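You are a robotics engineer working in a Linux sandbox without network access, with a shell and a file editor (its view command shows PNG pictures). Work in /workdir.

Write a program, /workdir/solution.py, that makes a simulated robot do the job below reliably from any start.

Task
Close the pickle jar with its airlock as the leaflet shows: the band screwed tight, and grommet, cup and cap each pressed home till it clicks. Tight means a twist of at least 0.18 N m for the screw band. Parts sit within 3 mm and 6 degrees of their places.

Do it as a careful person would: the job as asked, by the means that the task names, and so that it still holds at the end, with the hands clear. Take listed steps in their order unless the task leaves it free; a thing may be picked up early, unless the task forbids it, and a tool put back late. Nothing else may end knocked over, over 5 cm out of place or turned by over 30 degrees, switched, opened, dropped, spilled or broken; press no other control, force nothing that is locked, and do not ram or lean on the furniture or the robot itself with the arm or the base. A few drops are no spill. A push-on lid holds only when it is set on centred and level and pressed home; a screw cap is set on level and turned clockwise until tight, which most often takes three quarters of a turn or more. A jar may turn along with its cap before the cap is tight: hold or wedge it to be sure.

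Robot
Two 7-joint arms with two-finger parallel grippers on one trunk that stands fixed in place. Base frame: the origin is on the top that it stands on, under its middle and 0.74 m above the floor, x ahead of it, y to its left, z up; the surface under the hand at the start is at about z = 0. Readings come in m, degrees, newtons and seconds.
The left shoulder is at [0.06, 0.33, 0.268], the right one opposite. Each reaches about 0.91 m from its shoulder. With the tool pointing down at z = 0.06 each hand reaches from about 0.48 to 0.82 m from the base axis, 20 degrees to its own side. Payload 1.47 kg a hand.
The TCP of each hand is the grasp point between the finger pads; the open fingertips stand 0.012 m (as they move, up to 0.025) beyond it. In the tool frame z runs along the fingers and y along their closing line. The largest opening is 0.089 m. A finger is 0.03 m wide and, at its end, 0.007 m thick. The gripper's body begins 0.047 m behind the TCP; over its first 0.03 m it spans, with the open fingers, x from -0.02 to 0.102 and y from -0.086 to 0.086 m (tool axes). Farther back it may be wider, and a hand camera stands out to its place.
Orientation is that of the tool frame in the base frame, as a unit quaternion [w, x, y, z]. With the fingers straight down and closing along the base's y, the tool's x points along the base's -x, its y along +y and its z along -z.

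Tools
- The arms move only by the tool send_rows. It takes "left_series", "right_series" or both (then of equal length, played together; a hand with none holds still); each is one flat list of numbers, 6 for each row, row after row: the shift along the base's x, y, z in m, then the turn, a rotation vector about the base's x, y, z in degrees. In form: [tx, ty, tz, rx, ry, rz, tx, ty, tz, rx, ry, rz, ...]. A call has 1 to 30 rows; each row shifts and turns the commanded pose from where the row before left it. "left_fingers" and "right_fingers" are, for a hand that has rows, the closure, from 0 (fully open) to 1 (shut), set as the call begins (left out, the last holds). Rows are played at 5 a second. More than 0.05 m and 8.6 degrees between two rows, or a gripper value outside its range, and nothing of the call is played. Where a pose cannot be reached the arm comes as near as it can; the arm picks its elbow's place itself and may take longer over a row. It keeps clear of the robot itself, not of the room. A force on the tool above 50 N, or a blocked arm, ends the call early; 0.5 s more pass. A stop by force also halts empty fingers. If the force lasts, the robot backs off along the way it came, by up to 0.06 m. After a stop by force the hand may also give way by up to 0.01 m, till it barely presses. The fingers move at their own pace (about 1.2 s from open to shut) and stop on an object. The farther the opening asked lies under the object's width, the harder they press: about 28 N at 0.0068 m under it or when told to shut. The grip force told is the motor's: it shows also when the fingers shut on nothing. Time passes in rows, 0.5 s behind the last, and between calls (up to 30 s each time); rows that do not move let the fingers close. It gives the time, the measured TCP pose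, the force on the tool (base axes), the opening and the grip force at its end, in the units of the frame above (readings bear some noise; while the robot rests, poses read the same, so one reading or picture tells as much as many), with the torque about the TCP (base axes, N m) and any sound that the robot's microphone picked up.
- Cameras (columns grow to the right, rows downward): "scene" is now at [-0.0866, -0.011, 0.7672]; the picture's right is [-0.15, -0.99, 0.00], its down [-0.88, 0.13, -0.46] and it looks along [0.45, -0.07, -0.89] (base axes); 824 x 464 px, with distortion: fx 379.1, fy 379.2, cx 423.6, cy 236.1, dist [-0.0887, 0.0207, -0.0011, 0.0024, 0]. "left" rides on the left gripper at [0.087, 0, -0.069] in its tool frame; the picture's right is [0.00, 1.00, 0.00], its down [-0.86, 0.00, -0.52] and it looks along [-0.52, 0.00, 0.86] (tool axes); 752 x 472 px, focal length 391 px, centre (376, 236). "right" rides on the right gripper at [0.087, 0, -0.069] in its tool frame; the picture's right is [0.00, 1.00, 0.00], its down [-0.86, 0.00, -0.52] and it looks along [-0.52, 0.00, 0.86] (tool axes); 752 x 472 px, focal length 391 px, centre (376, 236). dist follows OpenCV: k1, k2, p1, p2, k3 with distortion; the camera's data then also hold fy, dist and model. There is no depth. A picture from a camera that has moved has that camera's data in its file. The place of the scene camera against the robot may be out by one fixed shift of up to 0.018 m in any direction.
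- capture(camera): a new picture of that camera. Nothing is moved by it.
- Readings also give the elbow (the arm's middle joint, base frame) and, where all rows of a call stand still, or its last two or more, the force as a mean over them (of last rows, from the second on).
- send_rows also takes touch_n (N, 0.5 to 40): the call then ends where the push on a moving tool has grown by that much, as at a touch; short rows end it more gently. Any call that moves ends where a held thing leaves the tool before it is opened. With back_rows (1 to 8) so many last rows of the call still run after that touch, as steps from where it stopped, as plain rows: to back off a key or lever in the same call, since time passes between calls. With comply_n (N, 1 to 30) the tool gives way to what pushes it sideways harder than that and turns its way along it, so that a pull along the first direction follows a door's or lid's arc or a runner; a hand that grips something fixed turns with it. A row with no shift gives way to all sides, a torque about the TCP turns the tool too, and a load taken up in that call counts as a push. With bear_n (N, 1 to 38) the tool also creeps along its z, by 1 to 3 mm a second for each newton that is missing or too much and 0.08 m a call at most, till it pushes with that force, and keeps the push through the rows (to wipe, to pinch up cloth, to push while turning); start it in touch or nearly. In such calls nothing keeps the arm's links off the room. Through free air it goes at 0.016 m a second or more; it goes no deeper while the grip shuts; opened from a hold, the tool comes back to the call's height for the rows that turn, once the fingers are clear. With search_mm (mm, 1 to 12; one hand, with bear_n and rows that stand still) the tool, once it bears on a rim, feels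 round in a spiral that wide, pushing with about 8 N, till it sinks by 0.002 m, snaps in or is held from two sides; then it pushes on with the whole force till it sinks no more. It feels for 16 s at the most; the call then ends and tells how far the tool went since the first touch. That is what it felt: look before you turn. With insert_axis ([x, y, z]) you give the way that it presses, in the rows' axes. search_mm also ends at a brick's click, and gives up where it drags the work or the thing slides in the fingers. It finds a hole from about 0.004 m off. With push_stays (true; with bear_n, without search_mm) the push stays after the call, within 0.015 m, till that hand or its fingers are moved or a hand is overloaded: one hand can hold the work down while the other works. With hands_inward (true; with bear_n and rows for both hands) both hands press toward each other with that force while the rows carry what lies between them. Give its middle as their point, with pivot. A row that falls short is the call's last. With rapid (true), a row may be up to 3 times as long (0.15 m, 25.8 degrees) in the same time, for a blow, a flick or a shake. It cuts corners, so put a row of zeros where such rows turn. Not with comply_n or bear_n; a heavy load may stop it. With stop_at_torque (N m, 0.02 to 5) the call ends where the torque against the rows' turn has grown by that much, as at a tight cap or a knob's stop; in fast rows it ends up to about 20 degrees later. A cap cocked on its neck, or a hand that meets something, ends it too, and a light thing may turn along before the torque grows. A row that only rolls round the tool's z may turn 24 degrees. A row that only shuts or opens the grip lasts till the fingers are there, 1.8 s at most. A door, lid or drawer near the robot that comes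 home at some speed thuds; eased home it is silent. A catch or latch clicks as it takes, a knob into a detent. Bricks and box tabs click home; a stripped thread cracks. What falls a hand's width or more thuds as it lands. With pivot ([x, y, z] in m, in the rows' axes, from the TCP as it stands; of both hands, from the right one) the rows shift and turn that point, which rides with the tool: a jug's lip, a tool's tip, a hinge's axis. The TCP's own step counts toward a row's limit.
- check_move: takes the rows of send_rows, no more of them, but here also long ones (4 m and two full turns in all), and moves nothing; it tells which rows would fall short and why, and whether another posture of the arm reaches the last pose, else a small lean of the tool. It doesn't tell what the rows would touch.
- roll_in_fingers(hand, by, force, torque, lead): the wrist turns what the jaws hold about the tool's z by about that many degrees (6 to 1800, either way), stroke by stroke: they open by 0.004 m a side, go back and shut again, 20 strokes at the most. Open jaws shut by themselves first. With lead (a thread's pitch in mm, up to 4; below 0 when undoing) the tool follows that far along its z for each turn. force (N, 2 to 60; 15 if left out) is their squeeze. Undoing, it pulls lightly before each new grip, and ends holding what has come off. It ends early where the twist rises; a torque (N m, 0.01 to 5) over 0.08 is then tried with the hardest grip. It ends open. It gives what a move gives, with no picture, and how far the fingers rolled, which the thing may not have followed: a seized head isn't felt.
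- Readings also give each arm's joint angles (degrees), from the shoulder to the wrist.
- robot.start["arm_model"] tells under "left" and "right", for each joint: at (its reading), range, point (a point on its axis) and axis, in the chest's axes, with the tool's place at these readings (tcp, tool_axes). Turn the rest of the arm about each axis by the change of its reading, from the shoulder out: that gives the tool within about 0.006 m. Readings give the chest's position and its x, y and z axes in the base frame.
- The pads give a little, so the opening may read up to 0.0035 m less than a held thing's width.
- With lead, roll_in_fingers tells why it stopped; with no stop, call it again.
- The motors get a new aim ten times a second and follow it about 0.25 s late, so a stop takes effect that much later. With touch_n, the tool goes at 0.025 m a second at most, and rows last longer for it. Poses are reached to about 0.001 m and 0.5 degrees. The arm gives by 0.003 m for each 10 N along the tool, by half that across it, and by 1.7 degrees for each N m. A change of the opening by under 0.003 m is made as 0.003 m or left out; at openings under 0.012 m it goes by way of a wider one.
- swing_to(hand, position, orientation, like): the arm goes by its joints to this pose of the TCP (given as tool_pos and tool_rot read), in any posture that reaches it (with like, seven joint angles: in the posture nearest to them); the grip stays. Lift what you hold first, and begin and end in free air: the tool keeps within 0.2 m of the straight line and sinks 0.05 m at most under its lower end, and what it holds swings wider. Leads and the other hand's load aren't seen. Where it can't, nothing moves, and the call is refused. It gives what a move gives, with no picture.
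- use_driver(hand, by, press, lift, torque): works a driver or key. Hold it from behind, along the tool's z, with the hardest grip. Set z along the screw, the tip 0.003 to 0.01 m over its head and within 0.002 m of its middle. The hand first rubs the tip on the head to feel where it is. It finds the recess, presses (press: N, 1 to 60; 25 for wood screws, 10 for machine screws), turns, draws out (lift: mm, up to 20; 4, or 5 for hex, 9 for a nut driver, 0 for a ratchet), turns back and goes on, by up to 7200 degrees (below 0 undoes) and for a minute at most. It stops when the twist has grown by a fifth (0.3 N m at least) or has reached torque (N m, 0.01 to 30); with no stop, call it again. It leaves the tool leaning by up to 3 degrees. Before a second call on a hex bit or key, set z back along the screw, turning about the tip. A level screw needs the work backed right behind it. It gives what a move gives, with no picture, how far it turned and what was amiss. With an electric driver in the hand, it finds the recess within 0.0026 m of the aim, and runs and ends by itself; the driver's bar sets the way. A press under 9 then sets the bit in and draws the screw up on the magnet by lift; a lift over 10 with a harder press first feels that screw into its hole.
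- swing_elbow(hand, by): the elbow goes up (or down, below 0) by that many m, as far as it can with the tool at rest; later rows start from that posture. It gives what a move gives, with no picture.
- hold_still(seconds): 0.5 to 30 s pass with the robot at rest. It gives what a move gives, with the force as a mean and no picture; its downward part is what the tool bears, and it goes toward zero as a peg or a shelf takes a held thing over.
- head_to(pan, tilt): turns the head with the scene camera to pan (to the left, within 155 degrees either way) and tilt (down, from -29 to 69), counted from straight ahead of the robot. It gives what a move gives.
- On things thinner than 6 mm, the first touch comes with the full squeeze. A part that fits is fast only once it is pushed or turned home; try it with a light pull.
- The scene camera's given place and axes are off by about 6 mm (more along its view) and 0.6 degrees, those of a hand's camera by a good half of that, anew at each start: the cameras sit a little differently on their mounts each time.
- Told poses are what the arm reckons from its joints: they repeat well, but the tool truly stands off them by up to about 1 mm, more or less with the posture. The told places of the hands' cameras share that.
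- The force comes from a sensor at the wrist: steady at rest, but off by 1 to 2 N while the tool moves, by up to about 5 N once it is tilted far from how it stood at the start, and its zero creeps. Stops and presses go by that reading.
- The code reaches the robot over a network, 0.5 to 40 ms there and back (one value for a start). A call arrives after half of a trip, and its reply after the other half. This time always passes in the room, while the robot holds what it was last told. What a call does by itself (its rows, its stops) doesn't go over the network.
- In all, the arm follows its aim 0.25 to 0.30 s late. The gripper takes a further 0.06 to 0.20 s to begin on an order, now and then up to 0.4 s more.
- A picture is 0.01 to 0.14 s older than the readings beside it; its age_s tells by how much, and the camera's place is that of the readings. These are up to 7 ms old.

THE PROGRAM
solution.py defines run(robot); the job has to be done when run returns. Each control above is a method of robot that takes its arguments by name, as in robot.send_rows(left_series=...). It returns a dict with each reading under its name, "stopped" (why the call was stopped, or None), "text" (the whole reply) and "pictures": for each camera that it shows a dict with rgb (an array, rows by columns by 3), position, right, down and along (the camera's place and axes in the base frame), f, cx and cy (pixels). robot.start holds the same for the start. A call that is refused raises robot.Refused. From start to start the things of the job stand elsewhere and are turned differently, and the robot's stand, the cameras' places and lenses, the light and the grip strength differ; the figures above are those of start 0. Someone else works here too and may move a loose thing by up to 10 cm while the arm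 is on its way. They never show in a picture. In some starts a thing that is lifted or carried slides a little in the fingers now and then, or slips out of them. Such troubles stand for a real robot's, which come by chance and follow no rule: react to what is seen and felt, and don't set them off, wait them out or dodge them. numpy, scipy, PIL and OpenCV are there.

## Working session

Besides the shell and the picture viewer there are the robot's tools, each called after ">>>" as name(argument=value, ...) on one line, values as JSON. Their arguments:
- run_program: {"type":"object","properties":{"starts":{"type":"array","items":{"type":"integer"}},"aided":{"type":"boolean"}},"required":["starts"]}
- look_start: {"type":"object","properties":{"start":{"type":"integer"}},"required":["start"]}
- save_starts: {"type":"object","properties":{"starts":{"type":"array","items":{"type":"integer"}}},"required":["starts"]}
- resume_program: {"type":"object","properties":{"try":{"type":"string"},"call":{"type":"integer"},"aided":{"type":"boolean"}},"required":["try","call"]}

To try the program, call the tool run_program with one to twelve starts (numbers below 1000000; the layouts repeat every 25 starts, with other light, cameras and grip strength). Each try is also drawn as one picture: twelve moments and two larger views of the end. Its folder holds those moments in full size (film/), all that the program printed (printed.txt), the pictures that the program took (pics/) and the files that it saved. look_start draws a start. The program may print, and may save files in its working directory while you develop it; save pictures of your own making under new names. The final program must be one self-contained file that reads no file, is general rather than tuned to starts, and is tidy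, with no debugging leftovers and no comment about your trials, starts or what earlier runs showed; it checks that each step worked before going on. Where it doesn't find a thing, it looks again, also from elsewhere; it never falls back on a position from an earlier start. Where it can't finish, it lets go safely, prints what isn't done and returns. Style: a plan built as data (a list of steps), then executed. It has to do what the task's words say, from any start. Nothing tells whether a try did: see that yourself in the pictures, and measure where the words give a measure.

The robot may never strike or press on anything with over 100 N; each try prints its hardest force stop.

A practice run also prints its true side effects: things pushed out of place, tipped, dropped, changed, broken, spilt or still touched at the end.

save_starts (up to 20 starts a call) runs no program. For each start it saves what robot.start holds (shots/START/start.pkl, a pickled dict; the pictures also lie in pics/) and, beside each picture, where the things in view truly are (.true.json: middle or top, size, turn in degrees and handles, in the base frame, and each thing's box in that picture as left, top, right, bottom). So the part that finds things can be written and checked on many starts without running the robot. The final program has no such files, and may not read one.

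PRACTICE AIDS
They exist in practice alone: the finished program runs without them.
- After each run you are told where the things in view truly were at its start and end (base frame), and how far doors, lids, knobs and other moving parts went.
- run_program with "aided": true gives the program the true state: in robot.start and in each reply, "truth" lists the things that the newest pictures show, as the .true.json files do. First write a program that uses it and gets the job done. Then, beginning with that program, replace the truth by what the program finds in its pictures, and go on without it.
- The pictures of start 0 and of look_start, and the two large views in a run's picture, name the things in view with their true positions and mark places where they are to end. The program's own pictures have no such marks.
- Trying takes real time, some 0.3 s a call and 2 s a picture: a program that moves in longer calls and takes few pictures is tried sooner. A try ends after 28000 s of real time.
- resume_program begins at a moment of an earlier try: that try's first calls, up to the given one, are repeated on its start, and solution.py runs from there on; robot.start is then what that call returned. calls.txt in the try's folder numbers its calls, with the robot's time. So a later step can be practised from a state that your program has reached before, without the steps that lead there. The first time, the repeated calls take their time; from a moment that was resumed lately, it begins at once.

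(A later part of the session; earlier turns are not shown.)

```bash
cd /workdir; cat src/b3_things.py src/g_look.py
```

```text
# ----------------------------------------------------------------------------------------------
# The things of the job
# ----------------------------------------------------------------------------------------------
@dataclass(eq=False)
class Part:
    name: str
    shape: Solid
    colour: Colour
    seat: float          # height of its middle once it is set on the jar
    sinks: float         # how far it goes down from the rim that takes it to its seat
    grips: tuple         # walls to take it by (bottom, top and radius in mm), the best first
    onto: "Part" = None  # the part that takes it, if not the jar's neck
    may_fall: float = 0  # how far above its seat it may be let go
    pinch: float = 0.008  # how far under its width the fingers are sent
    squeeze: float = 1   # the share of its width that is left then
    clear: bool = False  # whether it can be seen through
    rests: float = 0     # the tilt at which it is laid on the table
    mouth: float = 0     # radius of the opening underneath, if only that tells its ends apart


GUARD = Part("guard", Solid((0, 19.55, 0, 3.1), (0, 5.9, 0, 20.2), (0, 5.1, 0, 21)),
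             Colour((-150, -110), (0.5, 9)), 0.127, 0.0235, ((3.1, 20.2, 5.9), (0, 3.1, 19.55)), may_fall=0.018)
SEAL = Part("seal", Solid((17, 19.3, 0, 7.7), (17, 24, 5.3, 7.7)),
            Colour((-45, -21), (0.66, 9)), 0.139, 0.0053, ((5.3, 7.7, 24), (0, 5.3, 19.3)),
            may_fall=0.0036, pinch=0.048, squeeze=0.46)
LID = Part("lid", Solid((7.85, 16, 0, 7), (7.85, 24, 4.2, 7), (7.85, 12.85, 0, 17.9)),
           Colour(saturation=(0, 0.11), brightness=(100, 999)), 0.148, 0.0042, ((7, 17.9, 12.85), (4.2, 7, 24)), SEAL)
BAND = Part("band", Solid((25, 27.4, 0, 16.9), (18.35, 27.4, 15.2, 16.9)),
            Colour((-92, -60), (0.58, 9), (50, 999)), 0.146, 0.0085, ((0, 16.9, 27.4),), LID)
GROMMET = Part("grommet", Solid((4.8, 6.8, 0, 16.8), (4.8, 11.4, 8.1, 16.8)),
               Colour(saturation=(0, 0.26), brightness=(0, 70)), 0.159, 0.007, ((8.1, 16.8, 11.4), (0, 8.1, 6.8)),
               LID, squeeze=0.8)
CUP = Part("cup", Solid((0, 4.3, 0, 59.5), (0, 19, 20.2, 22.2), (17.2, 19, 20.2, 68)),
           Colour((50, 235), (0.02, 0.3), (85, 999)), 0.181, 0.0195, ((20.2, 68, 19),), GROMMET, clear=True, rests=90)
BELL = Part("bell", Solid((6.7, 10.35, 0, 30.4), (0, 10.35, 28, 30.4)),
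            Colour((95, 145), (0.27, 9)), 0.194, 0.028, ((0, 30.4, 10.35),), CUP, may_fall=0.025, mouth=0.0067)
CAP = Part("cap", Solid((19.4, 22.05, 0, 11.9), (0, 21.25, 9.4, 13)),
           Colour((-21, 8), (0.58, 9)), 0.212, 0.0084, ((0, 11.9, 22.05),), CUP)
PARTS = (GUARD, SEAL, LID, BAND, GROMMET, CUP, BELL, CAP)

JAR = Flask((56, 0), (53.7, 95), (39, 114))
JAR_COLOUR = Colour((-175, -55), (0.12, 0.7), (0, 175))
NECK = Solid((20.4, 23.9, 0, 23.4))
JAR_HEIGHT = 0.14
BOARD = Block(0.32, 0.08, 0.01)
BOARD_COLOUR = Colour((-88, -54), (0.15, 0.36), (115, 999))
SOCKET = Solid((4.6, 12.5, 0, 14))
SOCKET_OFFSET = 0.045
PAPER_COLOUR = Colour(saturation=(0, 0.19), brightness=(85, 999))
TABLE_COLOUR = Colour((-62, -34), (0.3, 0.62))
LEAFLET_WIDTH, LEAFLET_DEPTH, LEAFLET_HEIGHT = 0.42, 0.193, 0.267
ARM_FOOT, MAST_FOOT = Solid((0, 66, 0, 14), (0, 48, 0, 170)), Solid((0, 52, 0, 48), (0, 38, 0, 100), (0, 18, 0, 760))
FIXTURES = [Body(ARM_FOOT, standing([*SHOULDER[hand][:2], ARM_FOOT.height / 2])) for hand in HANDS] + [
    Body(MAST_FOOT, standing([0, 0, MAST_FOOT.height / 2])), Body(Block(0.19, 0.058, 0.024), standing([-0.02, 0, 0.108]))]
ALL_LOW_THINGS = Body(Block(3, 3, 0.3), standing([0, 0, 0]))
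ANY_LEAFLET = Body(Block(0.4, 1, 2 * LEAFLET_HEIGHT), standing([0.56, 0, 0]))


# ----------------------------------------------------------------------------------------------
# Looking
# ----------------------------------------------------------------------------------------------
SURVEY = (("left", 0.0), ("left", 0.22), ("left", 0.45), ("right", -0.55), ("right", -0.33), ("right", -0.1))


def aimed(target, bearing, slant, distance):
    """The tool's pose from which its camera looks at a point, slanting from the vertical toward a bearing."""
    R = turn(UP, bearing) @ turn(EY, angle_between(NOMINAL_MOUNT.axis, UP) - slant) @ TOOL_DOWN
    return Pose(target - R @ (NOMINAL_MOUNT.p + distance * NOMINAL_MOUNT.axis), R)


class Eyes:
    """Takes the hands' cameras to good places and keeps the scene up to date."""

    def __init__(self, arms):
        self.arms, self.rig, self.scene = arms, arms.rig, arms.scene
        self.mounts = {hand: (NOMINAL_MOUNT, 0.0) for hand in HANDS}
        self.casts = {}

    def own_screens(self, hand, q):
        other = self.rig.posture(OTHER[hand]) if hand == self.arms.hand else PARKED
        balls = np.vstack([whole_arm(hand, q)[:len(ARM_BALLS)], whole_arm(OTHER[hand], other), MAST_BALLS])
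        return [Body(Balls(balls), standing([0, 0, 0]))]

    def load_screen(self, tool):
        load = self.arms.load
        return [Body(load.shape(), tool @ load.hold)] if load else []

    def view(self, hand, tool, q):
        return View(tool, self.mounts[hand][0], self.rig.width(hand), self.rig.robot.start["pictures"][hand],
                    self.own_screens(hand, q) + self.load_screen(tool))

    def picture(self, of_load=False):
        hand, tool = self.arms.hand, self.arms.pose()
        shot, width = self.rig.robot.capture(camera=hand)["pictures"][hand], self.rig.width(hand)
        if hand not in self.casts:
            self.casts[hand] = Picture(shot, tool.p, NOMINAL_MOUNT, width).colour_cast()
        if self.mounts[hand][1] < 0.9 and width > 0.06 and not self.arms.load:
            measured = measure_mount(Picture(shot, tool.p, NOMINAL_MOUNT, width))
            self.mounts[hand] = max(self.mounts[hand], measured, key=lambda mount: mount[1])
        screens = self.own_screens(hand, self.arms.posture()) + ([] if of_load else self.load_screen(tool))
        return Picture(shot, tool.p, self.mounts[hand][0], width, screens, self.casts[hand])

    def free_hands(self):
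        return (self.arms.hand,) if self.arms.load else HANDS

    def standpoints(self, hand, poses, most=4.0):
        """Cost, pose and posture for those of some poses that a hand can take with room to spare."""
        space, near = self.arms.space(hand), self.rig.posture(hand)
        balls = self.arms.balls() if hand == self.arms.hand else hand_balls(OPEN)
        return [(cost + 0.4 * (hand != self.arms.hand), pose, q) for pose in poses if space.tool_gap(pose, balls) > 0.012
                for cost, q in space.postures(pose, near, 1) if cost < most]

    def go_and_look(self, hand, q):
        self.arms.switch_to(hand)
        return self.picture() if self.arms.travel(q) else None

    def overlook(self, hand, place, bearing=0.0):
        """A wide picture of the table round a place, if the hand can get to take one."""
        poses = [aimed(place, bearing + more, slant, 0.42) for more in (0, -40, 40) for slant in (12, 25)]
        for _, _, q in (self.standpoints(hand, poses[:1], 1.5) + sorted(self.standpoints(hand, poses[1:], 1.5), key=first))[:3]:
            picture = self.go_and_look(hand, q)
            if picture:
                return [picture]
        return []

    def survey(self, anew=False):
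        """Looks over the whole table, from other places if it is done anew, and notes what stands where."""
        pictures = []
        for hand, y in SURVEY if self.arms.hand == "left" else SURVEY[::-1]:
            if hand in self.free_hands():
                x, aside, bearing = self.arms.rng.uniform([0.08, -0.1, -70], [0.42, 0.1, 70]) if anew else (0.29, 0, 0)
                pictures += self.overlook(hand, np.array([x, y + aside, 0]), bearing)
        scene = self.scene
        if not (anew and scene.leaflet):
            scene.find_leaflet(pictures)
        scene.update_jar(pictures)
        if not (anew and scene.boards):
            scene.find_boards(pictures)
        for part in PARTS:
            if part not in scene.mounted and not (self.arms.load and self.arms.load.part is part):
                scene.update_part(part, pictures)

    def look_at(self, body, screens, count=2, distance=0.26, hands=()):
        """Pictures of a body from clearly different sides."""
        options = []
        for hand in hands or self.free_hands():
            poses = [aimed(body.pose.p, bearing, slant, distance) for bearing in range(0, 360, 30) for slant in (10, 28, 44)]
            options += [(cost, hand, q, self.view(hand, pose, q)) for cost, pose, q in self.standpoints(hand, poses)]
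        if not options:
            return []
        shown = np.array([len(Outline(body, view, screens)) for *_, view in options])
        costs = np.array([cost for cost, *_ in options]) + 3 * (1 - shown / max(shown.max(), 1))
        costs += self.arms.rng.uniform(0, 0.15, len(costs))
        pictures = []
        for _ in range(min(count + 3, len(options))):
            k = costs.argmin()
            costs[k] = np.inf
            picture = self.go_and_look(*options[k][1:3])
            if picture:
                pictures.append(picture)
                if len(pictures) == count:
                    break
                apart = np.array([angle_between(view.camera.axis, picture.camera.axis) for *_, view in options])
                costs += 4 * np.maximum(0, 1 - apart / 45) + np.array([hand != self.arms.hand for _, hand, *_ in options])
        return pictures

    def locate_jar(self):
        """Makes sure of the jar's place."""
        scene = self.scene
        for attempt in range(5):
            if scene.jar and attempt < 2:
                before, scene.jar_is_sure = scene.jar, False
                scene.update_jar(self.look_at(scene.tower(), scene.leaflet, distance=0.26 + 0.06 * attempt))
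                if scene.jar_is_sure and norm(scene.jar.p - before.p) < 0.03:
                    return
            else:
                self.survey(anew=True)
                if scene.jar_is_sure:
                    return
        raise Setback("the jar is not to be seen")

    def locate(self, part):
        """The pose of a loose part, from near by; it is searched for if it isn't where it was."""
        scene = self.scene
        for attempt in range(6):
            if part in scene.loose:
                before = scene.loose[part]
                pictures = self.look_at(Body(part.shape, before), scene.screens(part), 2 + (before.tilt > 10 or attempt > 0))
                scene.update_jar(pictures)
                if attempt == 0 and scene.has_been_rearranged(pictures):
                    self.survey()
                    continue
                if scene.update_part(part, pictures) and norm(scene.loose[part].p - before.p) < 0.025:
                    scene.review(pictures, part)
                    if not scene.jar_is_sure:
                        self.locate_jar()
                    return scene.loose[part]
                if scene.loose[part] is before:
                    scene.lost[part] = scene.loose.pop(part).p
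            elif part in scene.lost:
                place = scene.lost.pop(part) * [1, 1, 0]
                hand = self.arms.hand
                scene.update_part(part, self.overlook(hand, place, -40) + self.overlook(hand, place, 40))
            else:
                self.survey(anew=True)
        raise Setback(f"the {part.name} is not to be seen")

    def peer_at(self, body, screens):
        """Pictures of a body under the hand from its left and right, if may be without turning the tool."""
        arms, home = self.arms, self.arms.pose()
        space, balls, q = arms.space(), arms.balls(), arms.posture()
        side = unit(home.R[:, 1] * [1, 1, 0])
        ahead, pictures = np.cross(side, UP), []
        for sign in (1, -1):
            options = []
            for x, y, z in product(np.arange(-0.12, 0.13, 0.03), (0.045, 0.025), (0, 0.03, 0.06, 0.12)):
                pose = home.shifted(x * ahead + sign * y * side + z * UP)
                view = View(pose, self.mounts[arms.hand][0], self.rig.width(arms.hand),
                            self.rig.robot.start["pictures"][arms.hand], self.load_screen(pose))
                steepness = unit(view.camera.p - body.pose.p)[2]
                options.append((len(Outline(body, view, screens)) * np.clip(steepness, 0.25, 0.85) * (0.7 + 7 * y), pose))
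            for merit, pose in sorted(options, key=first, reverse=True)[:25]:
                there = merit > 5 and space.line(q, pose, balls, 0.008)
                if there and arms.can_glide(pose, margin=0.008) and space.line(there[0], home, balls):
                    arms.glide(pose)
                    pictures.append(self.picture())
                    break
        if not pictures:
            pictures = self.look_at(body, screens, hands=[arms.hand])
            if not arms.travel(q):
                raise Setback("the hand finds no way back over the jar")
        return pictures

    def measure_hold(self):
        """Sees how the load lies between the fingers; it may have slid down or swung about their closing line."""
        load, picture = self.arms.load, self.picture(of_load=True)
        shape, expected = load.shape(), picture.tool @ load.hold
        slack = leeway((2.5, .5, 6) if expected.tilt < 35 else (4, .5, 4), (.01, 8, .01))
        steady = fit(Body(shape, expected), [picture], leeway((.5, .5, .8), (.01, .2, .01)), swell=0.8 * MM)
        slid = [fit(Body(shape, expected.turned(turn(expected.R[:, 1], swing))), [picture], slack, reach=9 * MM,
                    swell=0.008 * shape.radius) for swing in (0, -14, 14, -28, 28)]
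        seen = max([steady] + slid, key=lambda result: result.support - 0.04 * (result is not steady)
                   - 0.006 * angle_between(result.pose.axis, expected.axis) - 10 * norm(result.pose.p - expected.p))
        if seen.support > 0.35:
            load.hold = picture.tool.inverse() @ mouth_as_seen(load.part, seen.pose, [picture])
        return seen.support > 0.35
```

```bash
cd /workdir; cat src/e_scene.py
```

```text
# ----------------------------------------------------------------------------------------------
# What stands where
# ----------------------------------------------------------------------------------------------
STANCES = [UP, -UP] + [turn(heading(a), tilt) @ UP for tilt in range(15, 180, 15)
                       for a in np.linspace(0, 360, int(24 * np.sin(np.radians(tilt))), endpoint=False)]
UPRIGHT = (.01, .01, .01)


def crossing_point(sightings, level):
    """The point nearest to some lines of sight (picture, pixel), and loosely to a level."""
    A, b = 0.02 * np.outer(UP, UP), 0.02 * level * UP
    for picture, pixel in sightings:
        ray = picture.rays(pixel)
        side = np.eye(3) - np.outer(ray, ray)
        A, b = A + side, b + side @ picture.camera.p
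    return np.linalg.solve(A, b)


def level_crosswise(pose):
    """The same pose of a round part, turned about its axis so that its y is level."""
    y = np.cross(UP, pose.axis) if 1 < pose.tilt < 179 else EY - pose.axis[1] * pose.axis
    return Pose(pose.p, np.c_[np.cross(unit(y), pose.axis), unit(y), pose.axis])


def upturned(part, pose):
    return pose @ Pose(2 * part.shape.middle, TOOL_DOWN)


def mouth_as_seen(part, pose, pictures):
    """A tube with one open end looks alike both ways round; this turns its pose so that it opens where a hole shows."""
    if not part.mouth:
        return pose
    ring, evidence = np.array([heading(a) for a in range(0, 360, 20)]), 0
    for picture, end in product(pictures, (-1, 1)):
        middle = end * part.shape.height / 2 * UP
        facing = end * unit(pose.to_local(picture.camera.p) - middle)[2]
        hole, rim = (pose.to_world(middle + ring * radius) for radius in (part.mouth / 2, (part.mouth + part.shape.radius) / 2))
        if facing > 0.25 and picture.shows(hole).all():
            contrast = np.median(picture.lightness(rim)) - np.percentile(picture.lightness(hole), 30)
            evidence -= end * facing * np.clip(contrast - 0.3, -0.1, 0.5)
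    return upturned(part, pose) if evidence < -0.12 else pose


class Scene:
    """The places of the jar, the loose parts and the things round them, as last seen."""

    def __init__(self):
        self.jar, self.jar_is_sure = None, False
        self.leaflet, self.boards = [], []
        self.loose = {}     # the poses of parts that are not on their seats
        self.lost = {}      # where parts that have gone were last
        self.mounted = {}   # the heights of the parts on the jar

    def on_jar(self, height):
        return Pose(self.jar.p + height * UP, self.jar.R)

    def neck(self):
        return Body(NECK, self.on_jar(JAR_HEIGHT - NECK.height / 2))

    def stack(self, see_through=False):
        return [self.neck()] + [Body(part.shape, self.on_jar(height)) for part, height in self.mounted.items()
                                if not (see_through and part.clear)]

    def bodies(self, without=None, see_through=False):
        """Everything that a hand may run into; or, seeing through what is clear, everything that hides."""
        loose = [Body(part.shape, pose) for part, pose in self.loose.items() if part is not without]
        jar = [Body(JAR, self.jar)] + self.stack(see_through)[see_through:] if self.jar else []
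        return self.leaflet + self.boards + loose + jar

    def obstacles(self, without=None):
        unseen = [ALL_LOW_THINGS] * (self.jar is None) + [ANY_LEAFLET] * (not self.leaflet)
        return self.bodies(without) + FIXTURES + unseen

    def tower(self):
        """The jar's neck and all that is on it, as one body."""
        feet = [(body.pose.p[2] - body.shape.height / 2) / MM for body in self.stack()]
        shape = Solid(*[(inner, outer, round(bottom + foot - min(feet), 1), round(top + foot - min(feet), 1))
                        for body, foot in zip(self.stack(), feet) for inner, outer, bottom, top in body.shape.given])
        return Body(shape, self.on_jar(min(feet) * MM + shape.height / 2 - self.jar.p[2]))

    def screens(self, without=None):
        return self.bodies(without, see_through=True)

    def floor_under(self, points):
        """Height of the table or board under each point."""
        level = np.zeros(len(points))
        for board in self.boards:
            if board.shape is BOARD:
                level[board.distance(points * [1, 1, 0] + board.pose.p[2] * UP) < 0] = 2 * BOARD.half[2]
        return level

    def candidates(self, pictures, colour, extent, level, screens):
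        """Places where a colour shows, the clearest first, each with the pictures that show it."""
        sightings, groups = [(picture, pixel, picture.on_level(pixel, level), merit) for picture in pictures
                             for pixel, merit in picture.spots(colour, extent, level, screens + FIXTURES)], []
        for sighting in sightings:
            group = next((g for g in groups if norm(g[0][2] - sighting[2]) < 0.012 + extent / 3
                          and all(s[0] is not sighting[0] for s in g)), None)
            groups.append([sighting]) if group is None else group.append(sighting)
        groups.sort(key=lambda group: -sum(s[3] for s in group))
        return [(crossing_point([s[:2] for s in group], level), [s[0] for s in group]) for group in groups]

    def find_leaflet(self, pictures):
        """Finds the edge on which the leaflet's front stands, and sets up its two sheets behind that."""
        points = [np.zeros((0, 3))]
        for picture in pictures:
            paper = cv2.morphologyEx(np.uint8(picture.mask(PAPER_COLOUR)), cv2.MORPH_CLOSE, np.ones((5, 5), np.uint8))
            for contour in cv2.findContours(paper, cv2.RETR_EXTERNAL, cv2.CHAIN_APPROX_NONE)[0]:
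                if cv2.contourArea(contour) > 1500:
                    rim = picture.on_level(contour[::3, 0], 0)
                    rim = rim[(rim[:, 0] > 0.2) & within_work_area(rim)]
                    points.append(rim[picture.coloured(rim - 0.008 * EX, TABLE_COLOUR)])
        points = np.vstack(points)
        if len(points) < 30:
            return
        tallies = [(np.convolve(np.histogram(points @ heading(a), np.arange(-0.6, 1.2, 0.002))[0], [1, 1, 1], "same"), a)
                   for a in range(-50, 51)]
        tally, bearing = max(tallies, key=lambda t: t[0].max())
        front, out, along = -0.599 + 0.002 * tally.argmax(), heading(bearing), heading(bearing + 90)
        edge = np.unique(np.round(points[np.abs(points @ out - front) < 0.004] @ along / 0.004)) * 0.004
        edge = max((edge[(edge >= start) & (edge < start + LEAFLET_WIDTH + 0.006)] for start in edge), key=len)
        first, last = edge[0], edge[-1]
        width = max(2 * LEAFLET_WIDTH - (last - first), LEAFLET_WIDTH)
        lean = np.degrees(np.arctan2(LEAFLET_DEPTH / 2, LEAFLET_HEIGHT))
        sheet = Block(0.012, width, np.hypot(LEAFLET_DEPTH / 2, LEAFLET_HEIGHT))
        middle = (front + LEAFLET_DEPTH / 2) * out + (first + last) / 2 * along + LEAFLET_HEIGHT / 2 * UP
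        self.leaflet = [Body(sheet, Pose(middle - side * LEAFLET_DEPTH / 4 * out, turn(UP, bearing) @ turn(EY, side * lean))
                             @ standing(side * 4 * MM * EX)) for side in (1, -1)]

    def find_boards(self, pictures):
        """Finds the pale boards in a view from above that is pieced together from the pictures."""
        step, top = 0.004, 2 * BOARD.half[2]
        grid = np.stack(np.meshgrid(np.arange(0, 0.55, step), np.arange(-0.74, 0.74, step), [top]), -1)[:, :, 0]
        points, votes = grid.reshape(-1, 3), 0
        for picture in pictures:
            votes = votes + picture.shows(points, self.screens()) * (2 * picture.coloured(points, BOARD_COLOUR) - 1.0)
        wood = np.float32(np.sign(votes)).reshape(grid.shape[:2])
        offsets = np.stack(np.meshgrid(*[np.arange(-46, 47) * step] * 2, [0]), -1)[:, :, 0]
        responses = []
        for bearing in range(0, 180, 3):
            depth = BOARD.distance(offsets @ turn(UP, bearing))
            inside, around = depth < 0, (depth >= 0) & (depth < 0.016)
            kernel = np.float32(inside / inside.sum() - around / around.sum())
            responses.append(cv2.filter2D(wood, -1, kernel, borderType=cv2.BORDER_CONSTANT))
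        responses, self.boards = np.array(responses), []
        while responses.max() > 0.8 and len(self.boards) < 6:
            k, row, column = np.unravel_index(responses.argmax(), responses.shape)
            board = Body(BOARD, Pose(grid[row, column] - top / 2 * UP, turn(UP, 3 * k)))
            responses[:, board.distance(grid) < 0.03] = 0
            board.pose = fit(board, pictures, leeway((8, 8, .1), (.01, .01, 3)), self.screens(), 5 * MM).pose
            self.boards.append(board)
            for side in (1, -1):
                socket = Body(SOCKET, board.pose @ standing([side * SOCKET_OFFSET, 0, (top + SOCKET.height) / 2]))
                seen = fit(socket, pictures, leeway((2, 2, 3), (.01, .01, .01)), self.screens(), 5 * MM, 1.5 * MM)
                if seen.support > 0.5 and self.colour_share(Body(SOCKET, seen.pose), BOARD_COLOUR, pictures, []) > 0.4:
                    self.boards.append(socket)

    def has_been_rearranged(self, pictures):
        """Whether the pictures show that a board or the leaflet is no longer where it was."""
        screens = self.screens()
        for board in self.boards:
            if board.shape is BOARD:
                seen = fit(board, pictures, leeway((2, 2, .1), (.01, .01, .5)), [s for s in screens if s is not board])
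                if seen.count > 100 and (seen.support < 0.3 or norm(seen.pose.p - board.pose.p) > 4 * MM):
                    return True
        for sheet in self.leaflet[:1]:
            foot = sheet.pose.to_world(np.outer(np.linspace(-0.8, 0.8, 30), EY * sheet.shape.half) - UP * sheet.shape.half)
            before, behind = (foot * [1, 1, 0] + way * unit(sheet.pose.R[:, 0] * [1, 1, 0]) for way in (-0.02, 0.02))
            steps = np.concatenate([(1 * picture.coloured(behind, PAPER_COLOUR) - picture.coloured(before, PAPER_COLOUR))[
                picture.shows(before, screens) & picture.shows(behind, screens[2:])] for picture in pictures] + [[]])
            return len(steps) > 15 and steps.mean() < 0.2
        return False

    def find_jar(self, pictures):
        """Finds the jar by its colour, then its outline and its neck; tells whether it did."""
        screens, best = self.leaflet, None
        for place, showing in self.candidates(pictures, JAR_COLOUR, 0.125, 0.07, screens)[:4]:
            for bearing in range(0, 90, 15):
                seen = fit(Body(JAR, Pose(place * [1, 1, 0], turn(UP, bearing))), showing[:3],
                           leeway((15, 15, .1), (.01, .01, 10)), screens, 16 * MM)
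                if best is None or seen.merit > best.merit:
                    best = seen
        if best is None or best.support < 0.45:
            return False
        self.jar = best.pose
        return True

    def fit_tower(self, pictures, wobble=0.8 * MM):
        """Sets the jar's place by its neck and what is on it, if they show near where they should."""
        tower = self.tower()
        seen = fit(tower, pictures, leeway((6, 6, 1), UPRIGHT), self.leaflet, 8 * MM, wobble)
        if seen.count < 60 or seen.support < 0.45:
            return False
        self.jar, self.jar_is_sure = self.jar.shifted((seen.pose.p - tower.pose.p) * [1, 1, 0]), True
        return True

    def update_jar(self, pictures):
        """Confirms the jar where it was or finds it elsewhere; notes if there is a doubt."""
        before, should_show = self.jar, False
        if not pictures or before and self.fit_tower(pictures):
            return
        if before:
            seen = fit(Body(JAR, before), pictures, leeway((3, 3, .1), (.01, .01, 5)), self.leaflet, 5 * MM)
            should_show = seen.count > 60
            if should_show and seen.support > 0.45:
                return
        found = self.find_jar(pictures)
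        if not (found and self.fit_tower(pictures)):
            self.jar = before or self.jar
            self.jar_is_sure &= not (found or should_show)

    @staticmethod
    def colour_share(body, colour, pictures, screens):
        core = body.pose.to_world(body.shape.core)
        found = np.concatenate([picture.coloured(core, colour)[picture.shows(core, screens)] for picture in pictures])
        return found.mean() if len(found) > 5 else 0.0

    def looks_right(self, part, seen, pictures, screens, support=0.5):
        return (seen.support > support and seen.count > 20
                and self.colour_share(Body(part.shape, seen.pose), part.colour, pictures, screens) > 0.3)

    def find_part(self, part, pictures, near=None):
        """Fits a part in any stance to the patches of its colour, on the table or on the jar."""
        screens, best = self.screens(part), None
        found = self.candidates(pictures, part.colour, part.shape.extent, 0.017, screens)
        if self.jar:
            found += [c for c in self.candidates(pictures, part.colour, part.shape.extent, part.seat, screens)
                      if norm((c[0] - self.jar.p)[:2]) < 0.06]
        if near is not None:
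            found.sort(key=lambda c: norm(c[0] - near))
        for place, showing in found[:5]:
            showing = sorted(showing, key=lambda picture: norm(picture.camera.p - place))[:3]
            seen = self.best_stance(part, place, showing, screens)
            if self.looks_right(part, seen, showing, screens) and (best is None or seen.merit > best.merit):
                best = seen
                if best.support > 0.66:
                    break
        return best

    def best_stance(self, part, place, pictures, screens):
        ranked = []
        for axis in STANCES:
            body = Body(part.shape, standing(place, axis) @ standing(-part.shape.middle))
            core, merit = body.pose.to_world(part.shape.core), 0.7 * (abs(axis[2]) == 1)
            for picture in pictures:
                outline = Outline(body, picture, screens)
                if len(outline) > 8:
                    shift, edges = outline.best_shift(4 * MM / picture.pixel_size(place))
                    merit += edges + 0.3 * picture.coloured(core, part.colour, shift).mean()
            ranked.append((merit, body))
        ranked.sort(key=lambda r: -r[0])
        fits = [fit(body, pictures, leeway((6, 6, 6), (15, 15, .01)), screens, 5 * MM) for _, body in ranked[:10]]

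        def likelihood(seen):
            return seen.merit - 40 * seen.count * max(self.unrest(part, seen.pose) - 4 * MM, 0)

        fits = [fit(Body(part.shape, pose), pictures, leeway((4, 4, 4), (10, 10, .01)), screens, 2 * MM)
                for seen in sorted(fits, key=likelihood)[-3:] for pose in (seen.pose, upturned(part, seen.pose))]
        return max(fits, key=likelihood)

    def unrest(self, part, pose):
        """How far a part at a pose would float above what is under it, or be sunk into it."""
        hull = Body(part.shape, pose).hull()
        return abs(min([hull[:, 2].min()] + [body.distance(hull).min() for body in self.bodies(part)]))

    def refit(self, part, pose, pictures):
        """Fits a part near a pose, flat on the table or a board if it nearly is; None if it isn't there."""
        start, slack = level_crosswise(pose), leeway((2, 2, 2), (3, 3, .01))
        spin, tilt = start.inverse() @ pose, 90 * round(pose.tilt / 90)
        flat = start.turned(align(pose.axis, unit(pose.axis * ([1, 1, 0] if tilt == 90 else UP))))
        lift = self.floor_under(pose.p[None])[0] - Body(part.shape, flat).hull()[:, 2].min()
        if abs(pose.tilt - tilt) < 6 and abs(lift) < 5 * MM:
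            start = flat.shifted(lift * UP)
            slack = leeway((.3, 3, 3), (4, .1, .01)) if tilt == 90 else leeway((3, 3, .3), UPRIGHT)
        screens = self.screens(part)
        seen = fit(Body(part.shape, start), pictures, slack, screens, 5 * MM, swell=0.2 * MM)
        return seen.pose @ spin if self.looks_right(part, seen, pictures, screens, 0.38) else None

    def update_part(self, part, pictures):
        seen = pictures and self.find_part(part, pictures, self.loose[part].p if part in self.loose else None)
        if seen:
            self.loose[part] = mouth_as_seen(part, self.refit(part, seen.pose, pictures) or seen.pose, pictures)
        return bool(seen)

    def review(self, pictures, but):
        """Looks for the loose parts that these pictures should show and do not."""
        for part, pose in list(self.loose.items()):
            body, screens = Body(part.shape, pose), self.screens(part)
            showing = [picture for picture in pictures if picture.shows(body.hull(), screens).mean() > 0.6]
            if part is not but and showing and self.colour_share(body, part.colour, showing, screens) < 0.2:
                self.update_part(part, pictures)

    def is_seated(self, part, pose):
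        off = pose.p - self.on_jar(self.mounted.get(part, part.seat)).p
        return norm(off[:2]) < 2.6 * MM and abs(off[2]) < 2.4 * MM and pose.tilt < 5.5

    def mount(self, part):
        self.loose.pop(part, None)
        self.mounted[part] = part.seat

    def unmount(self, part):
        """Notes that a part, and so all that came after it, may not be on its seat."""
        for later in PARTS[PARTS.index(part):]:
            if later in self.mounted:
                self.loose[later] = self.on_jar(self.mounted.pop(later))
```

```bash
cd /workdir; cat src/a_geom.py; cat dev/rp.py dev/hooks.py dev/solution_drop.py dev/sub.py
```

```text
"""Close the pickle jar with its airlock: find each part with the cameras, fit it and check it."""
from copy import copy
from dataclasses import dataclass
from itertools import chain, islice, product

import cv2
import numpy as np
from scipy.spatial.transform import Rotation

# ----------------------------------------------------------------------------------------------
# Geometry and kinematics
# ----------------------------------------------------------------------------------------------
MM = 0.001
EX, EY, UP = np.eye(3)
HANDS = ("left", "right")
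OTHER = {"left": "right", "right": "left"}
TOOL_DOWN = np.diag([-1.0, 1.0, -1.0])
OPEN = 0.0889

SHOULDER = {"left": np.array([0.06, 0.33, 0.268]), "right": np.array([0.06, -0.33, 0.268])}
JOINT_SIGN = {"left": np.array([-1.0, 1, -1, 1, -1, 1, -1]), "right": np.ones(7)}
JOINT_LOW = np.radians([-175, -116, -175, -3, -175, -95, -175])
JOINT_HIGH = np.radians([175, 118, 175, 181, 175, 178, 175])
UPPER_ARM = np.array([0.0525, 0, 0.293])
FOREARM = np.array([-0.0775, 0, 0.3425])
WRIST = np.array([-0.076, 0, 0.097])
FLANGE_TO_TCP = 0.1498
FLANGE_TO_TOOL = np.diag([-1.0, -1.0, 1.0])


def first(items):
    return items[0]


def unit(v):
    v = np.asarray(v, float)
    return v / (np.linalg.norm(v, axis=-1, keepdims=True) + 1e-12)


def norm(v):
    return np.linalg.norm(v, axis=-1)


def turn(axis, degrees):
    return Rotation.from_rotvec(unit(axis) * np.radians(degrees)).as_matrix()


def from_rotvec(v):
    return Rotation.from_rotvec(v).as_matrix()


def to_rotvec(R):
    return Rotation.from_matrix(R).as_rotvec()


def angle_between(a, b):
    return np.degrees(np.arctan2(norm(np.cross(a, b)), np.dot(a, b)))


def align(a, b):
    """The smallest rotation that takes direction a to direction b."""
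    axis = np.cross(a, b)
    return turn(axis if norm(axis) > 1e-9 else across(a)[0], angle_between(a, b))


def across(axis):
    """Two unit vectors at right angles to an axis and to each other."""
    u = unit(np.cross(axis, EX if abs(axis[0]) < 0.8 else EY))
    return u, np.cross(axis, u)


def heading(degrees):
    return np.array([np.cos(np.radians(degrees)), np.sin(np.radians(degrees)), 0.0])


@dataclass
class Pose:
    p: np.ndarray
    R: np.ndarray

    def to_world(self, points):
        return points @ self.R.T + self.p

    def to_local(self, points):
        return (points - self.p) @ self.R

    def __matmul__(self, other):
        return Pose(self.to_world(other.p), self.R @ other.R)

    def inverse(self):
        return Pose(-self.p @ self.R, self.R.T)

    def shifted(self, by):
        return Pose(self.p + by, self.R)

    def turned(self, R, about=None):
        about = self.p if about is None else about
        return Pose(about + R @ (self.p - about), R @ self.R)

    @property
    def axis(self):
        return self.R[:, 2]

    @property
    def tilt(self):
        return angle_between(self.axis, UP)

    def toward(self, other, share):
        return Pose(self.p + share * (other.p - self.p), from_rotvec(share * to_rotvec(other.R @ self.R.T)) @ self.R)


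def standing(place, axis=UP):
    return Pose(np.array(place, float), align(UP, axis))


def planar_turns(angles, i, j):
    R = np.zeros(np.shape(angles) + (3, 3))
    R[..., 3 - i - j, 3 - i - j] = 1
    R[..., i, i] = R[..., j, j] = np.cos(angles)
    R[..., j, i] = np.sin(angles)
    R[..., i, j] = -R[..., j, i]
    return R


def about_z(angles):
    return planar_turns(angles, 0, 1)


def about_y(angles):
    return planar_turns(angles, 2, 0)


def link_frames(hand, q):
    """Origins and axes of the seven links, the last being the tool, for one or many postures."""
    q = np.asarray(q) * JOINT_SIGN[hand]
    R = [about_z(q[..., 0])]
    for k in range(1, 7):
        R.append(R[-1] @ (about_y if k % 2 else about_z)(q[..., k]))
    R[6] = R[6] @ FLANGE_TO_TOOL
    shoulder = SHOULDER[hand] + 0 * R[0][..., 0]
    elbow = shoulder + R[2] @ UPPER_ARM
    wrist = elbow + R[3] @ FOREARM
    tcp = wrist + R[5] @ WRIST + R[6][..., 2] * FLANGE_TO_TCP
    return [shoulder, shoulder, elbow, elbow, wrist, wrist, tcp], R


def tool_pose(hand, q):
    origins, axes = link_frames(hand, q)
    return Pose(origins[6], axes[6])


def postures_for(hand, pose, samples=240):
    """Elbow-up postures that reach a pose, in closed form for each angle of the last joint."""
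    q7 = np.linspace(JOINT_LOW[6], JOINT_HIGH[6], samples)
    R6 = pose.R @ FLANGE_TO_TOOL @ about_z(-q7)
    wrist = pose.p - pose.R[:, 2] * FLANGE_TO_TCP - R6 @ WRIST - SHOULDER[hand]
    a, b = norm(UPPER_ARM), norm(FOREARM)
    bend = (norm(wrist) ** 2 - a * a - b * b) / (2 * a * b)
    near = np.abs(bend) < 1
    q7, R6, u = q7[near], R6[near], unit(wrist[near])
    q4 = np.arccos(bend[near]) + np.arctan2(*UPPER_ARM[::2]) - np.arctan2(*FOREARM[::2])
    R4 = about_y(q4)
    v = unit(UPPER_ARM + R4 @ FOREARM)
    vx = np.cross(EY, v)
    lean = (R6[:, :, 1] * u).sum(1)
    side = R6[:, :, 1] - lean[:, None] * u
    cos = -(R4[:, :, 2] * v).sum(1) * lean / ((R4[:, :, 2] * vx).sum(1) * norm(side) + 1e-12)
    sin, side = np.sqrt(np.clip(1 - cos ** 2, 0, 1)), unit(side)
    found = []
    for swivel in (1, -1):
        ux = cos[:, None] * side + swivel * sin[:, None] * np.cross(u, side)
        R3 = np.stack([ux, np.cross(u, ux), u], 2) @ np.stack([vx, EY + 0 * v, v], 1)
        M = np.swapaxes(R3 @ R4, 1, 2) @ R6
        q5, q6 = np.arctan2(-M[:, 0, 1], M[:, 1, 1]), np.arctan2(-M[:, 2, 0], M[:, 2, 2])
        s = np.where(R3[:, 2, 0] < 0, 1.0, -1.0)
        q1, q3 = np.arctan2(s * R3[:, 1, 2], s * R3[:, 0, 2]), np.arctan2(s * R3[:, 2, 1], -s * R3[:, 2, 0])
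        q2 = s * np.arccos(np.clip(R3[:, 2, 2], -1, 1))
        found.append(np.stack([q1, q2, q3, q4, q5, q6, q7], 1)[np.abs(cos) <= 1])
    Q = np.vstack(found) * JOINT_SIGN[hand]
    return Q[within_limits(Q)]


def within_limits(q, margin=np.radians(2.0)):
    return ((q > JOINT_LOW + margin) & (q < JOINT_HIGH - margin)).all(-1)


def jacobian(hand, q):
    origins, R = link_frames(hand, q)
    axes = np.stack([R[j][..., 1 if j % 2 else 2] for j in range(7)], -2) * JOINT_SIGN[hand][:, None]
    levers = origins[6][..., None, :] - np.stack(origins, -2)
    return np.swapaxes(np.concatenate([np.cross(axes, levers), 0.3 * axes], -1), -1, -2), Pose(origins[6], R[6])


def follow_line(hand, q, goal):
    """Postures along a straight move, with the least joint motion as the arm makes it; None if it fails."""
    J, start = jacobian(hand, q)
    steps = int(max(norm(goal.p - start.p) / 0.012, norm(to_rotvec(goal.R @ start.R.T)) / 0.1)) + 1
    path, now = [np.array(q)], start
    for k in range(1, steps + 1):
        aim = start.toward(goal, k / steps)
        for _ in range(5):
            error = np.r_[aim.p - now.p, 0.3 * to_rotvec(aim.R @ now.R.T)]
            if norm(error) < 0.0005:
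                break
            q = q + J.T @ np.linalg.solve(J @ J.T + 1e-5 * np.eye(6), error)
            J, now = jacobian(hand, q)
        if norm(error) > 0.001 or not within_limits(q, np.radians(1.0)) or np.abs(q - path[-1]).max() > 0.3:
            return None
        path.append(q)


def fingertip(width):
    """How far the fingertips stand beyond the TCP at an opening."""
    return np.sqrt(0.055 ** 2 - (width / 2 - 0.009) ** 2) - 0.03004
"""replay helpers for full runs"""
from vt import *
from t_scene import TN
np.set_printoptions(precision=1,suppress=True,linewidth=160)
class Run:
    def __init__(s,run):
        s.L=loadlog(run);f=f'/workdir/tmp/rp_{run}.pkl';L=s.L
        S=[l for l in L if l['tag']=='/survey/survey']
        s.casts={h:pic_of([l for l in S if l['hand']==h][0]).colour_cast() for h in HANDS}
        if not os.path.exists(f):
            M={h:max((measure_mount(pic_of(l)) for l in [l for l in S if l['hand']==h][:2]),key=lambda r:r[1])[0] for h in HANDS}
            sc=Scene();P=[pic_of(l,M,s.casts) for l in S]
            sc.find_leaflet(P);sc.update_jar(P);sc.find_boards(P)
            for p in PARTS: sc.update_part(p,P)
            pickle.dump(dict(M={h:(m.p,m.R) for h,m in M.items()},jar=(sc.jar.p,sc.jar.R),leaf=[(b.shape.half*2,b.pose.p,b.pose.R) for b in sc.leaflet],boards=[(b.shape is BOARD,b.pose.p,b.pose.R) for b in sc.boards],loose={p.name:(v.p,v.R) for p,v in sc.loose.items()}),open(f,'wb'))
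        s.d=pickle.load(open(f,'rb'));s.M={h:Pose(*v) for h,v in s.d['M'].items()}
    def scene(s,upto=None,sc=None):
        d=s.d;sc=sc or Scene()
        sc.jar=Pose(*d['jar']);sc.jar_is_sure=True;sc.leaflet=[Body(Block(*h),Pose(p,R)) for h,p,R in d['leaf']]
        sc.boards=[Body(BOARD if b else SOCKET,Pose(p,R)) for b,p,R in d['boards']];sc.loose={p:Pose(*d['loose'][p.name]) for p in PARTS if p.name in d['loose']}
        for p in PARTS[:PARTS.index(upto) if upto else 0]:
            sc.mount(p)
            if p is BAND: sc.mounted[p]-=.007
        return sc
    def entries(s,a,b): return [l for l in s.L if a<=l['call']<=b]
    def pics(s,a,b): return [pic_of(l,s.M,s.casts) for l in s.entries(a,b)]
    def truth(s,part,a,b): return next(t for l in s.entries(a,b) if (t:=tget(l,TN[part.name])))
    def job(s,upto=None):
        class R: start={**{h+'_joint angles':np.degrees(PARKQ) for h in HANDS},**{h+'_width':OPEN for h in HANDS},'pictures':{l['hand']:l['pic'] for l in s.L}}
        job=Job(R());s.scene(upto,job.scene);job.eyes.mounts={h:(s.M[h],1) for h in HANDS};return job
def desc(k): return f"{k.hand} cost {k.cost:.1f} lean {angle_between(k.grasp.tool.axis,-UP)*np.sign(k.grasp.tool.R[2,0]):.0f} at {k.grasp.tool.p*1000} g{k.grasp.cost:.1f} open {k.opening:.3f} q {np.degrees(k.posture).round()}"
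def restore(l,job=None):
    """scene (and job) as it was at a logged picture"""
    st=l['state'];sc=job.scene if job else Scene();N={p.name:p for p in PARTS}
    sc.jar=st['jar'] and Pose(*st['jar']);sc.jar_is_sure=True;sc.leaflet=[Body(Block(.012,*h[1:]),Pose(p,R)@standing(s*(.012-h[0])/2*EX)) for (h,p,R),s in zip(st['leaf'],(1,-1))]
    sc.boards=[Body(BOARD if b else SOCKET,Pose(p,R)) for b,p,R in st['boards']];sc.loose={N[k]:Pose(*v) for k,v in st['loose'].items()};sc.mounted={N[k]:v for k,v in st['mounted'].items()}
    if job:
        job.rig.state.update(l['read']);job.arms.hand=l['hand'];job.eyes.mounts={h:(Pose(*m),1) for h,m in st['M'].items()}
        job.arms.load=st['load'] and Load(N[st['load'][0]],Pose(*st['load'][1]),*st['load'][2:])
    return sc
def pic(l): return pic_of(l,{h:Pose(*m) for h,m in l['state']['M'].items()},l['state']['casts'])
def job_at(L,call):
    l=[l for l in L if l['call']<=call][-1]
    class R: start={'pictures':{x['hand']:x['pic'] for x in L}}
    job=Job(R());restore(l,job);return job
def between_calls(L,a,b): return [l for l in L if a<=l['call']<=b]
"""dev wrapper: runs src with logging"""
import sys,pickle,time,traceback,glob,os
sys.path.insert(0,'/workdir/dev')
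import numpy as np,cv2
np.set_printoptions(precision=1,suppress=True,linewidth=170)
TN={'guard':'pickle guard','seal':'rubber seal','lid':'airlock lid','band':'screw band','grommet':'rubber grommet','cup':'airlock cup','bell':'floating bell','cap':'vented cap'}
def install(G):
    LOG=[];S=dict(truth={},fresh={},job=None,tag='',calls=0,limit=1000,t0=time.process_time())
    norm=G['norm']
    def P(*a): 
        j=S['job'];print(f"[{S['calls']}|{j.rig.state['time_s']:.0f}]",*a,flush=True,file=OUT)
    OUT=open('log.txt','w');NOTE=[]
    def note(*a): P(*a);NOTE.append(f"[{S['calls']}] "+' '.join(map(str,a))[:150])
    G['print']=note
    def snapshot():
        j=S['job'];sc=j.scene;f=lambda p:p and (p.p,p.R);ld=j.arms.load
        return dict(jar=f(sc.jar),leaf=[(b.shape.half*2,*f(b.pose)) for b in sc.leaflet],boards=[(b.shape is G['BOARD'],*f(b.pose)) for b in sc.boards],loose={p.name:f(v) for p,v in sc.loose.items()},
            mounted={p.name:h for p,h in sc.mounted.items()},M={h:f(m[0]) for h,m in j.eyes.mounts.items()},casts=dict(j.eyes.casts),load=ld and (ld.part.name,f(ld.hold),ld.width,ld.closed))
    class Proxy:
        def __init__(s,r): s.r=r;s.start=r.start;s.Refused=r.Refused
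        def __getattr__(s,n):
            f=getattr(s.r,n)
            def g(**k):
                try: r=f(**k)
                except s.r.Refused as e:
                    P('   refused',n,str(e)[:90]);raise
                S['calls']+=1
                if S['calls']>S['limit']: raise RuntimeError('call limit')
                if n=='capture':
                    S['fresh']={t['name']:t for t in r.get('truth') or []};S['truth'].update(S['fresh'])
                    rig=S['job'].rig;pic=dict(r['pictures'][k['camera']]);pic['png']=cv2.imencode('.jpg',pic.pop('rgb'),[1,97,cv2.IMWRITE_JPEG_SAMPLING_FACTOR,cv2.IMWRITE_JPEG_SAMPLING_FACTOR_444])[1]
                    LOG.append(dict(tag=S['tag'],call=S['calls'],hand=k['camera'],pic=pic,read={a:b for a,b in rig.state.items() if a not in('pictures','text','truth','arm_model')},truth=r.get('truth'),state=snapshot()))
                elif n=='send_rows' and (r['stopped'] or r.get('heard') or 'bear_n' in k or 'bear_down' in S['tag']):
                    h=S['job'].hand
                    P('   rows',{a:b for a,b in k.items() if 'series' not in a and 'axis' not in a},'p',np.array(r[h+'_tool_pos'])*1000,'F',r[h+'_force'],'Mz',r[h+'_moment'][2],'w',r[h+'_width'],r.get('heard') or '',(r['stopped'] or '').split('; the comm')[0][-70:])
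                elif r.get('heard') or r.get('stopped'): P('   ',n,r.get('heard'),r.get('stopped'))
                return r
            return g
    def err(name,pose,fresh=False):
        t=S['fresh' if fresh else 'truth'].get(TN.get(name,name))
        if pose is None: return 'NONE'+(f" true {np.array(t['centre'])*1000} {t['tilt']}" if t else '')
        if t is None: return f'{pose.p*1000} tilt {pose.tilt:.0f}'
        return f"err {(pose.p-t['centre'])*1000} tilt {pose.tilt:.0f}/{t['tilt']}"
    def wrap(cls,name,after=None,before=None):
        f=getattr(G[cls],name)
        def g(self,*a,**k):
            old=S['tag'];S['tag']=old+'/'+name+''.join(':'+x.name for x in a if isinstance(x,G['Part']))
            try:
                if before: before(self,*a)
                t=time.process_time();r=f(self,*a,**k)
                S['dt']=time.process_time()-t
                if after: after(self,r,*a)
                return r
            finally: S['tag']=old
        setattr(G[cls],name,g);return f,g
    fits=[];fit0=G['fit']
    def fit(*a,**k):
        r=fit0(*a,**k);fits.append(r);del fits[:-8];return r
    G['fit']=fit
    def sup(k=-1): return f'sup {fits[k].support:.2f} n {fits[k].count}'
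    i0=G['Job'].__init__
    def init(self,robot): S['job']=self;i0(self,robot)
    G['Job'].__init__=init
    def jar(sc): 
        t=S['truth'].get('pickle jar');return 'jar None' if sc.jar is None else f"jar {sc.jar.p[:2]*1000} sure {sc.jar_is_sure}"+(f" err {(sc.jar.p-t['centre'])[:2]*1000} yaw {t.get('yaw')}" if t else '')
    wrap('Eyes','survey',lambda s,r,*a:P('survey',jar(s.scene),[p.name for p in G['PARTS'] if p not in s.scene.loose and p not in s.scene.mounted],len(s.scene.boards),{h:round(m[1],2) for h,m in s.mounts.items()}))
    wrap('Eyes','locate_jar',lambda s,r:P('locate_jar',jar(s.scene)))
    wrap('Eyes','locate',lambda s,r,p:P('LOCATE',p.name,r.p*1000,err(p.name,r)))
    wrap('Eyes','measure_hold',lambda s,r:P(' hold',r,err(s.arms.load.part.name,s.arms.pose()@s.arms.load.hold,True),'in tool',s.arms.load.hold.p*1000,sup(-6),'slid %.2f'%max(f.support for f in fits[-5:])))
    def picks(s,r,part,*a):
        if not r: return P(' NO PICKS')
        k=r[0]
        P(f" picks {len(r)} {S['dt']:.0f}s {k.hand} cost {k.cost:.1f} lean {G['angle_between'](k.grasp.tool.axis,-G['UP'])*np.sign(k.grasp.tool.R[2,0]):.0f} at",k.grasp.tool.p*1000,f'w {k.grasp.width:.3f} open {k.opening:.3f} q',np.degrees(k.posture).round())
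    wrap('Planner','picks',picks)
    wrap('Planner','rakings',lambda s,r,*a:note('RAKE',len(r),*(r and (r[0].hand,r[0].shift*1000,r[0].goal.axis))))
    wrap('Job','let_go',lambda s,r,p:'lay_down' in S['tag'] and P(' laid',p.p*1000,'tilt %.0f'%p.tilt))
    wrap('Scene','refit',lambda s,r,part,*a:S['tag'].endswith('take:'+part.name+'/refit:'+part.name) and P(' hover',err(part.name,r,True),sup()))
    wrap('Job','see_on_jar',lambda s,r,part:P(' see',part and part.name,r is not None,err(part.name if part else 'pickle jar',fits[-1].pose,True),'off',(fits[-1].pose.p-s.scene.on_jar(s.scene.mounted.get(part,part.seat) if part else .1283).p)*1000,sup(),'tower',sup(-2)))
    wrap('Scene','has_been_rearranged',lambda s,r,*a:r and note('REARRANGED'))
    wrap('Job','feel_to',lambda s,r,*a:P(' felt, left %.1f'%(r*1000)))
    def swung(s,r,hand,q,*a):
        if not r or np.abs(s.posture(hand)-q).max()>.5: P('   swing',r,'asked',np.degrees(q).round(),'got',np.degrees(s.posture(hand)).round())
    wrap('Rig','swing',swung)
    wrap('Arms','travel',lambda s,r,b:not r and P('   NO TRAVEL',np.degrees(s.posture()).round(),np.degrees(b).round()))
    wrap('Arms','glide',lambda s,r,g,*a:not r and norm(s.pose().p-g.p)>.0013 and P('   resid',(s.pose().p-g.p)*1000,np.degrees(s.posture()).round()))
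    wrap('Job','tighten',lambda s,r,*a:P(' twist %.2f'%r))
    for n in('take','set_on','lay_down','bear_down'): wrap('Job',n)
    for n in('mount','press','screw','survey','check'):
        f,g=wrap('Job',n,before=lambda s,*a,n=n:P('==',n,*[x.name for x in a[:1]],'cpu %.0f'%(time.process_time()-S['t0'])))
        for st in G['PLAN']:
            if st.action is f: st.action=g
    def run(robot,prepare=None):
        try:
            if prepare: prepare(G,S)
            G['run'](Proxy(robot))
        except Exception: traceback.print_exc(file=OUT);NOTE.append(traceback.format_exc()[-160:])
        finally:
            pickle.dump(LOG,open('log.pkl','wb'));OUT.close()
            print('\n'.join([n.replace('Setback while trying to ','') for n in NOTE if 'slipped' not in n and 'DROP' not in n and 'tight at' not in n][-4:]))
    return run
import sys
sys.path.insert(0,'/workdir/dev')
import numpy as np,hooks,load
G=load.load()
_run=hooks.install(G)
def prepare(G,S):
    Job,turn,UP=G['Job'],G['turn'],G['UP'];set_on=Job.set_on;done=set();st={}
    S['limit']=1300
    def dropping(self,part):
        if 'rng' not in st:
            st['rng']=np.random.default_rng(int(self.rig.robot.start['pictures']['left']['rgb'].sum()));st['which']=set(st['rng'].choice(8,4,replace=False))
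        rng=st['rng'];arms=self.arms
        if part not in done and G['PARTS'].index(part) in st['which']:
            done.add(part);here=arms.pose();f=rng.choice([rng.uniform(0,1),1.0],p=[.75,.25]);a=rng.uniform(-45,45)
            goal=here.shifted((self.scene.jar.p-here.p)*[1,1,0]*f+rng.normal(0,.006,3)*[1,1,0])
            for g in(goal.turned(turn(goal.R[:,1],a)),goal.turned(turn(goal.R[:,1],a/2)),goal,here.turned(turn(goal.R[:,1],a)),here):
                if arms.can_glide(g,margin=.005): arms.glide(g);break
            self.rig.fingers(self.hand,arms.load.width+.006);self.rig.stay(self.hand,5)
            G['print']('DROP',part.name,'f %.1f a %.0f'%(f,a));arms.check_load()
        return set_on(self,part)
    Job.set_on=dropping
def run(robot): _run(robot,prepare)
def sub(f,a,b,n=1):
    f='/workdir/'+f;s=open(f).read();assert a in s,(f,a);assert n==0 or s.count(a)==n,(f,a,s.count(a));open(f,'w').write(s.replace(a,b))
def between(f,a,b,new):
    f='/workdir/'+f;s=open(f).read();i=s.index(a);j=s.index(b,i) if b else len(s);open(f,'w').write(s[:i]+new+s[j:])
```

```bash
cd /workdir/runs/038_start1018; grep -n "== mount bell" log.txt | head -3; awk '/== mount bell/{c++} c>=1 && c<=2' log.txt | cut -c1-260; grep -n "near the robot\|fell short" calls.txt | head -5; ls
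```

```text
222:[682|1365] == mount bell cpu 246
226:[696|1411] == mount bell cpu 276
230:[706|1448] == mount bell cpu 302
[682|1365] == mount bell cpu 246
[690|1373] LOCATE bell [ 170.6 -337.4   10.3] err [0.6 0.6 0.3] tilt 90/90
[690|1373]  picks 2 27s right cost 8.8 lean -120 at [-24.9   0.    7.2] w 0.021 open 0.039 q [  2. -48.  -1. 164.  -3.  94.  -3.]
[694|1409] Setback while trying to set the bell on: the right hand fell short: None
[696|1411] == mount bell cpu 276
[702|1416] LOCATE bell [ 170.7 -337.4   10.4] err [0.7 0.6 0.4] tilt 90/90
[702|1416]  picks 2 25s right cost 10.3 lean -120 at [-24.9   0.    7.2] w 0.021 open 0.039 q [  2. -48.  -1. 164.  -3.  94.  -3.]
[705|1447] Setback while trying to set the bell on: the right hand fell short: None
calls.txt
film
film.png
log.pkl
log.txt
pics
printed.txt
solution.py
```

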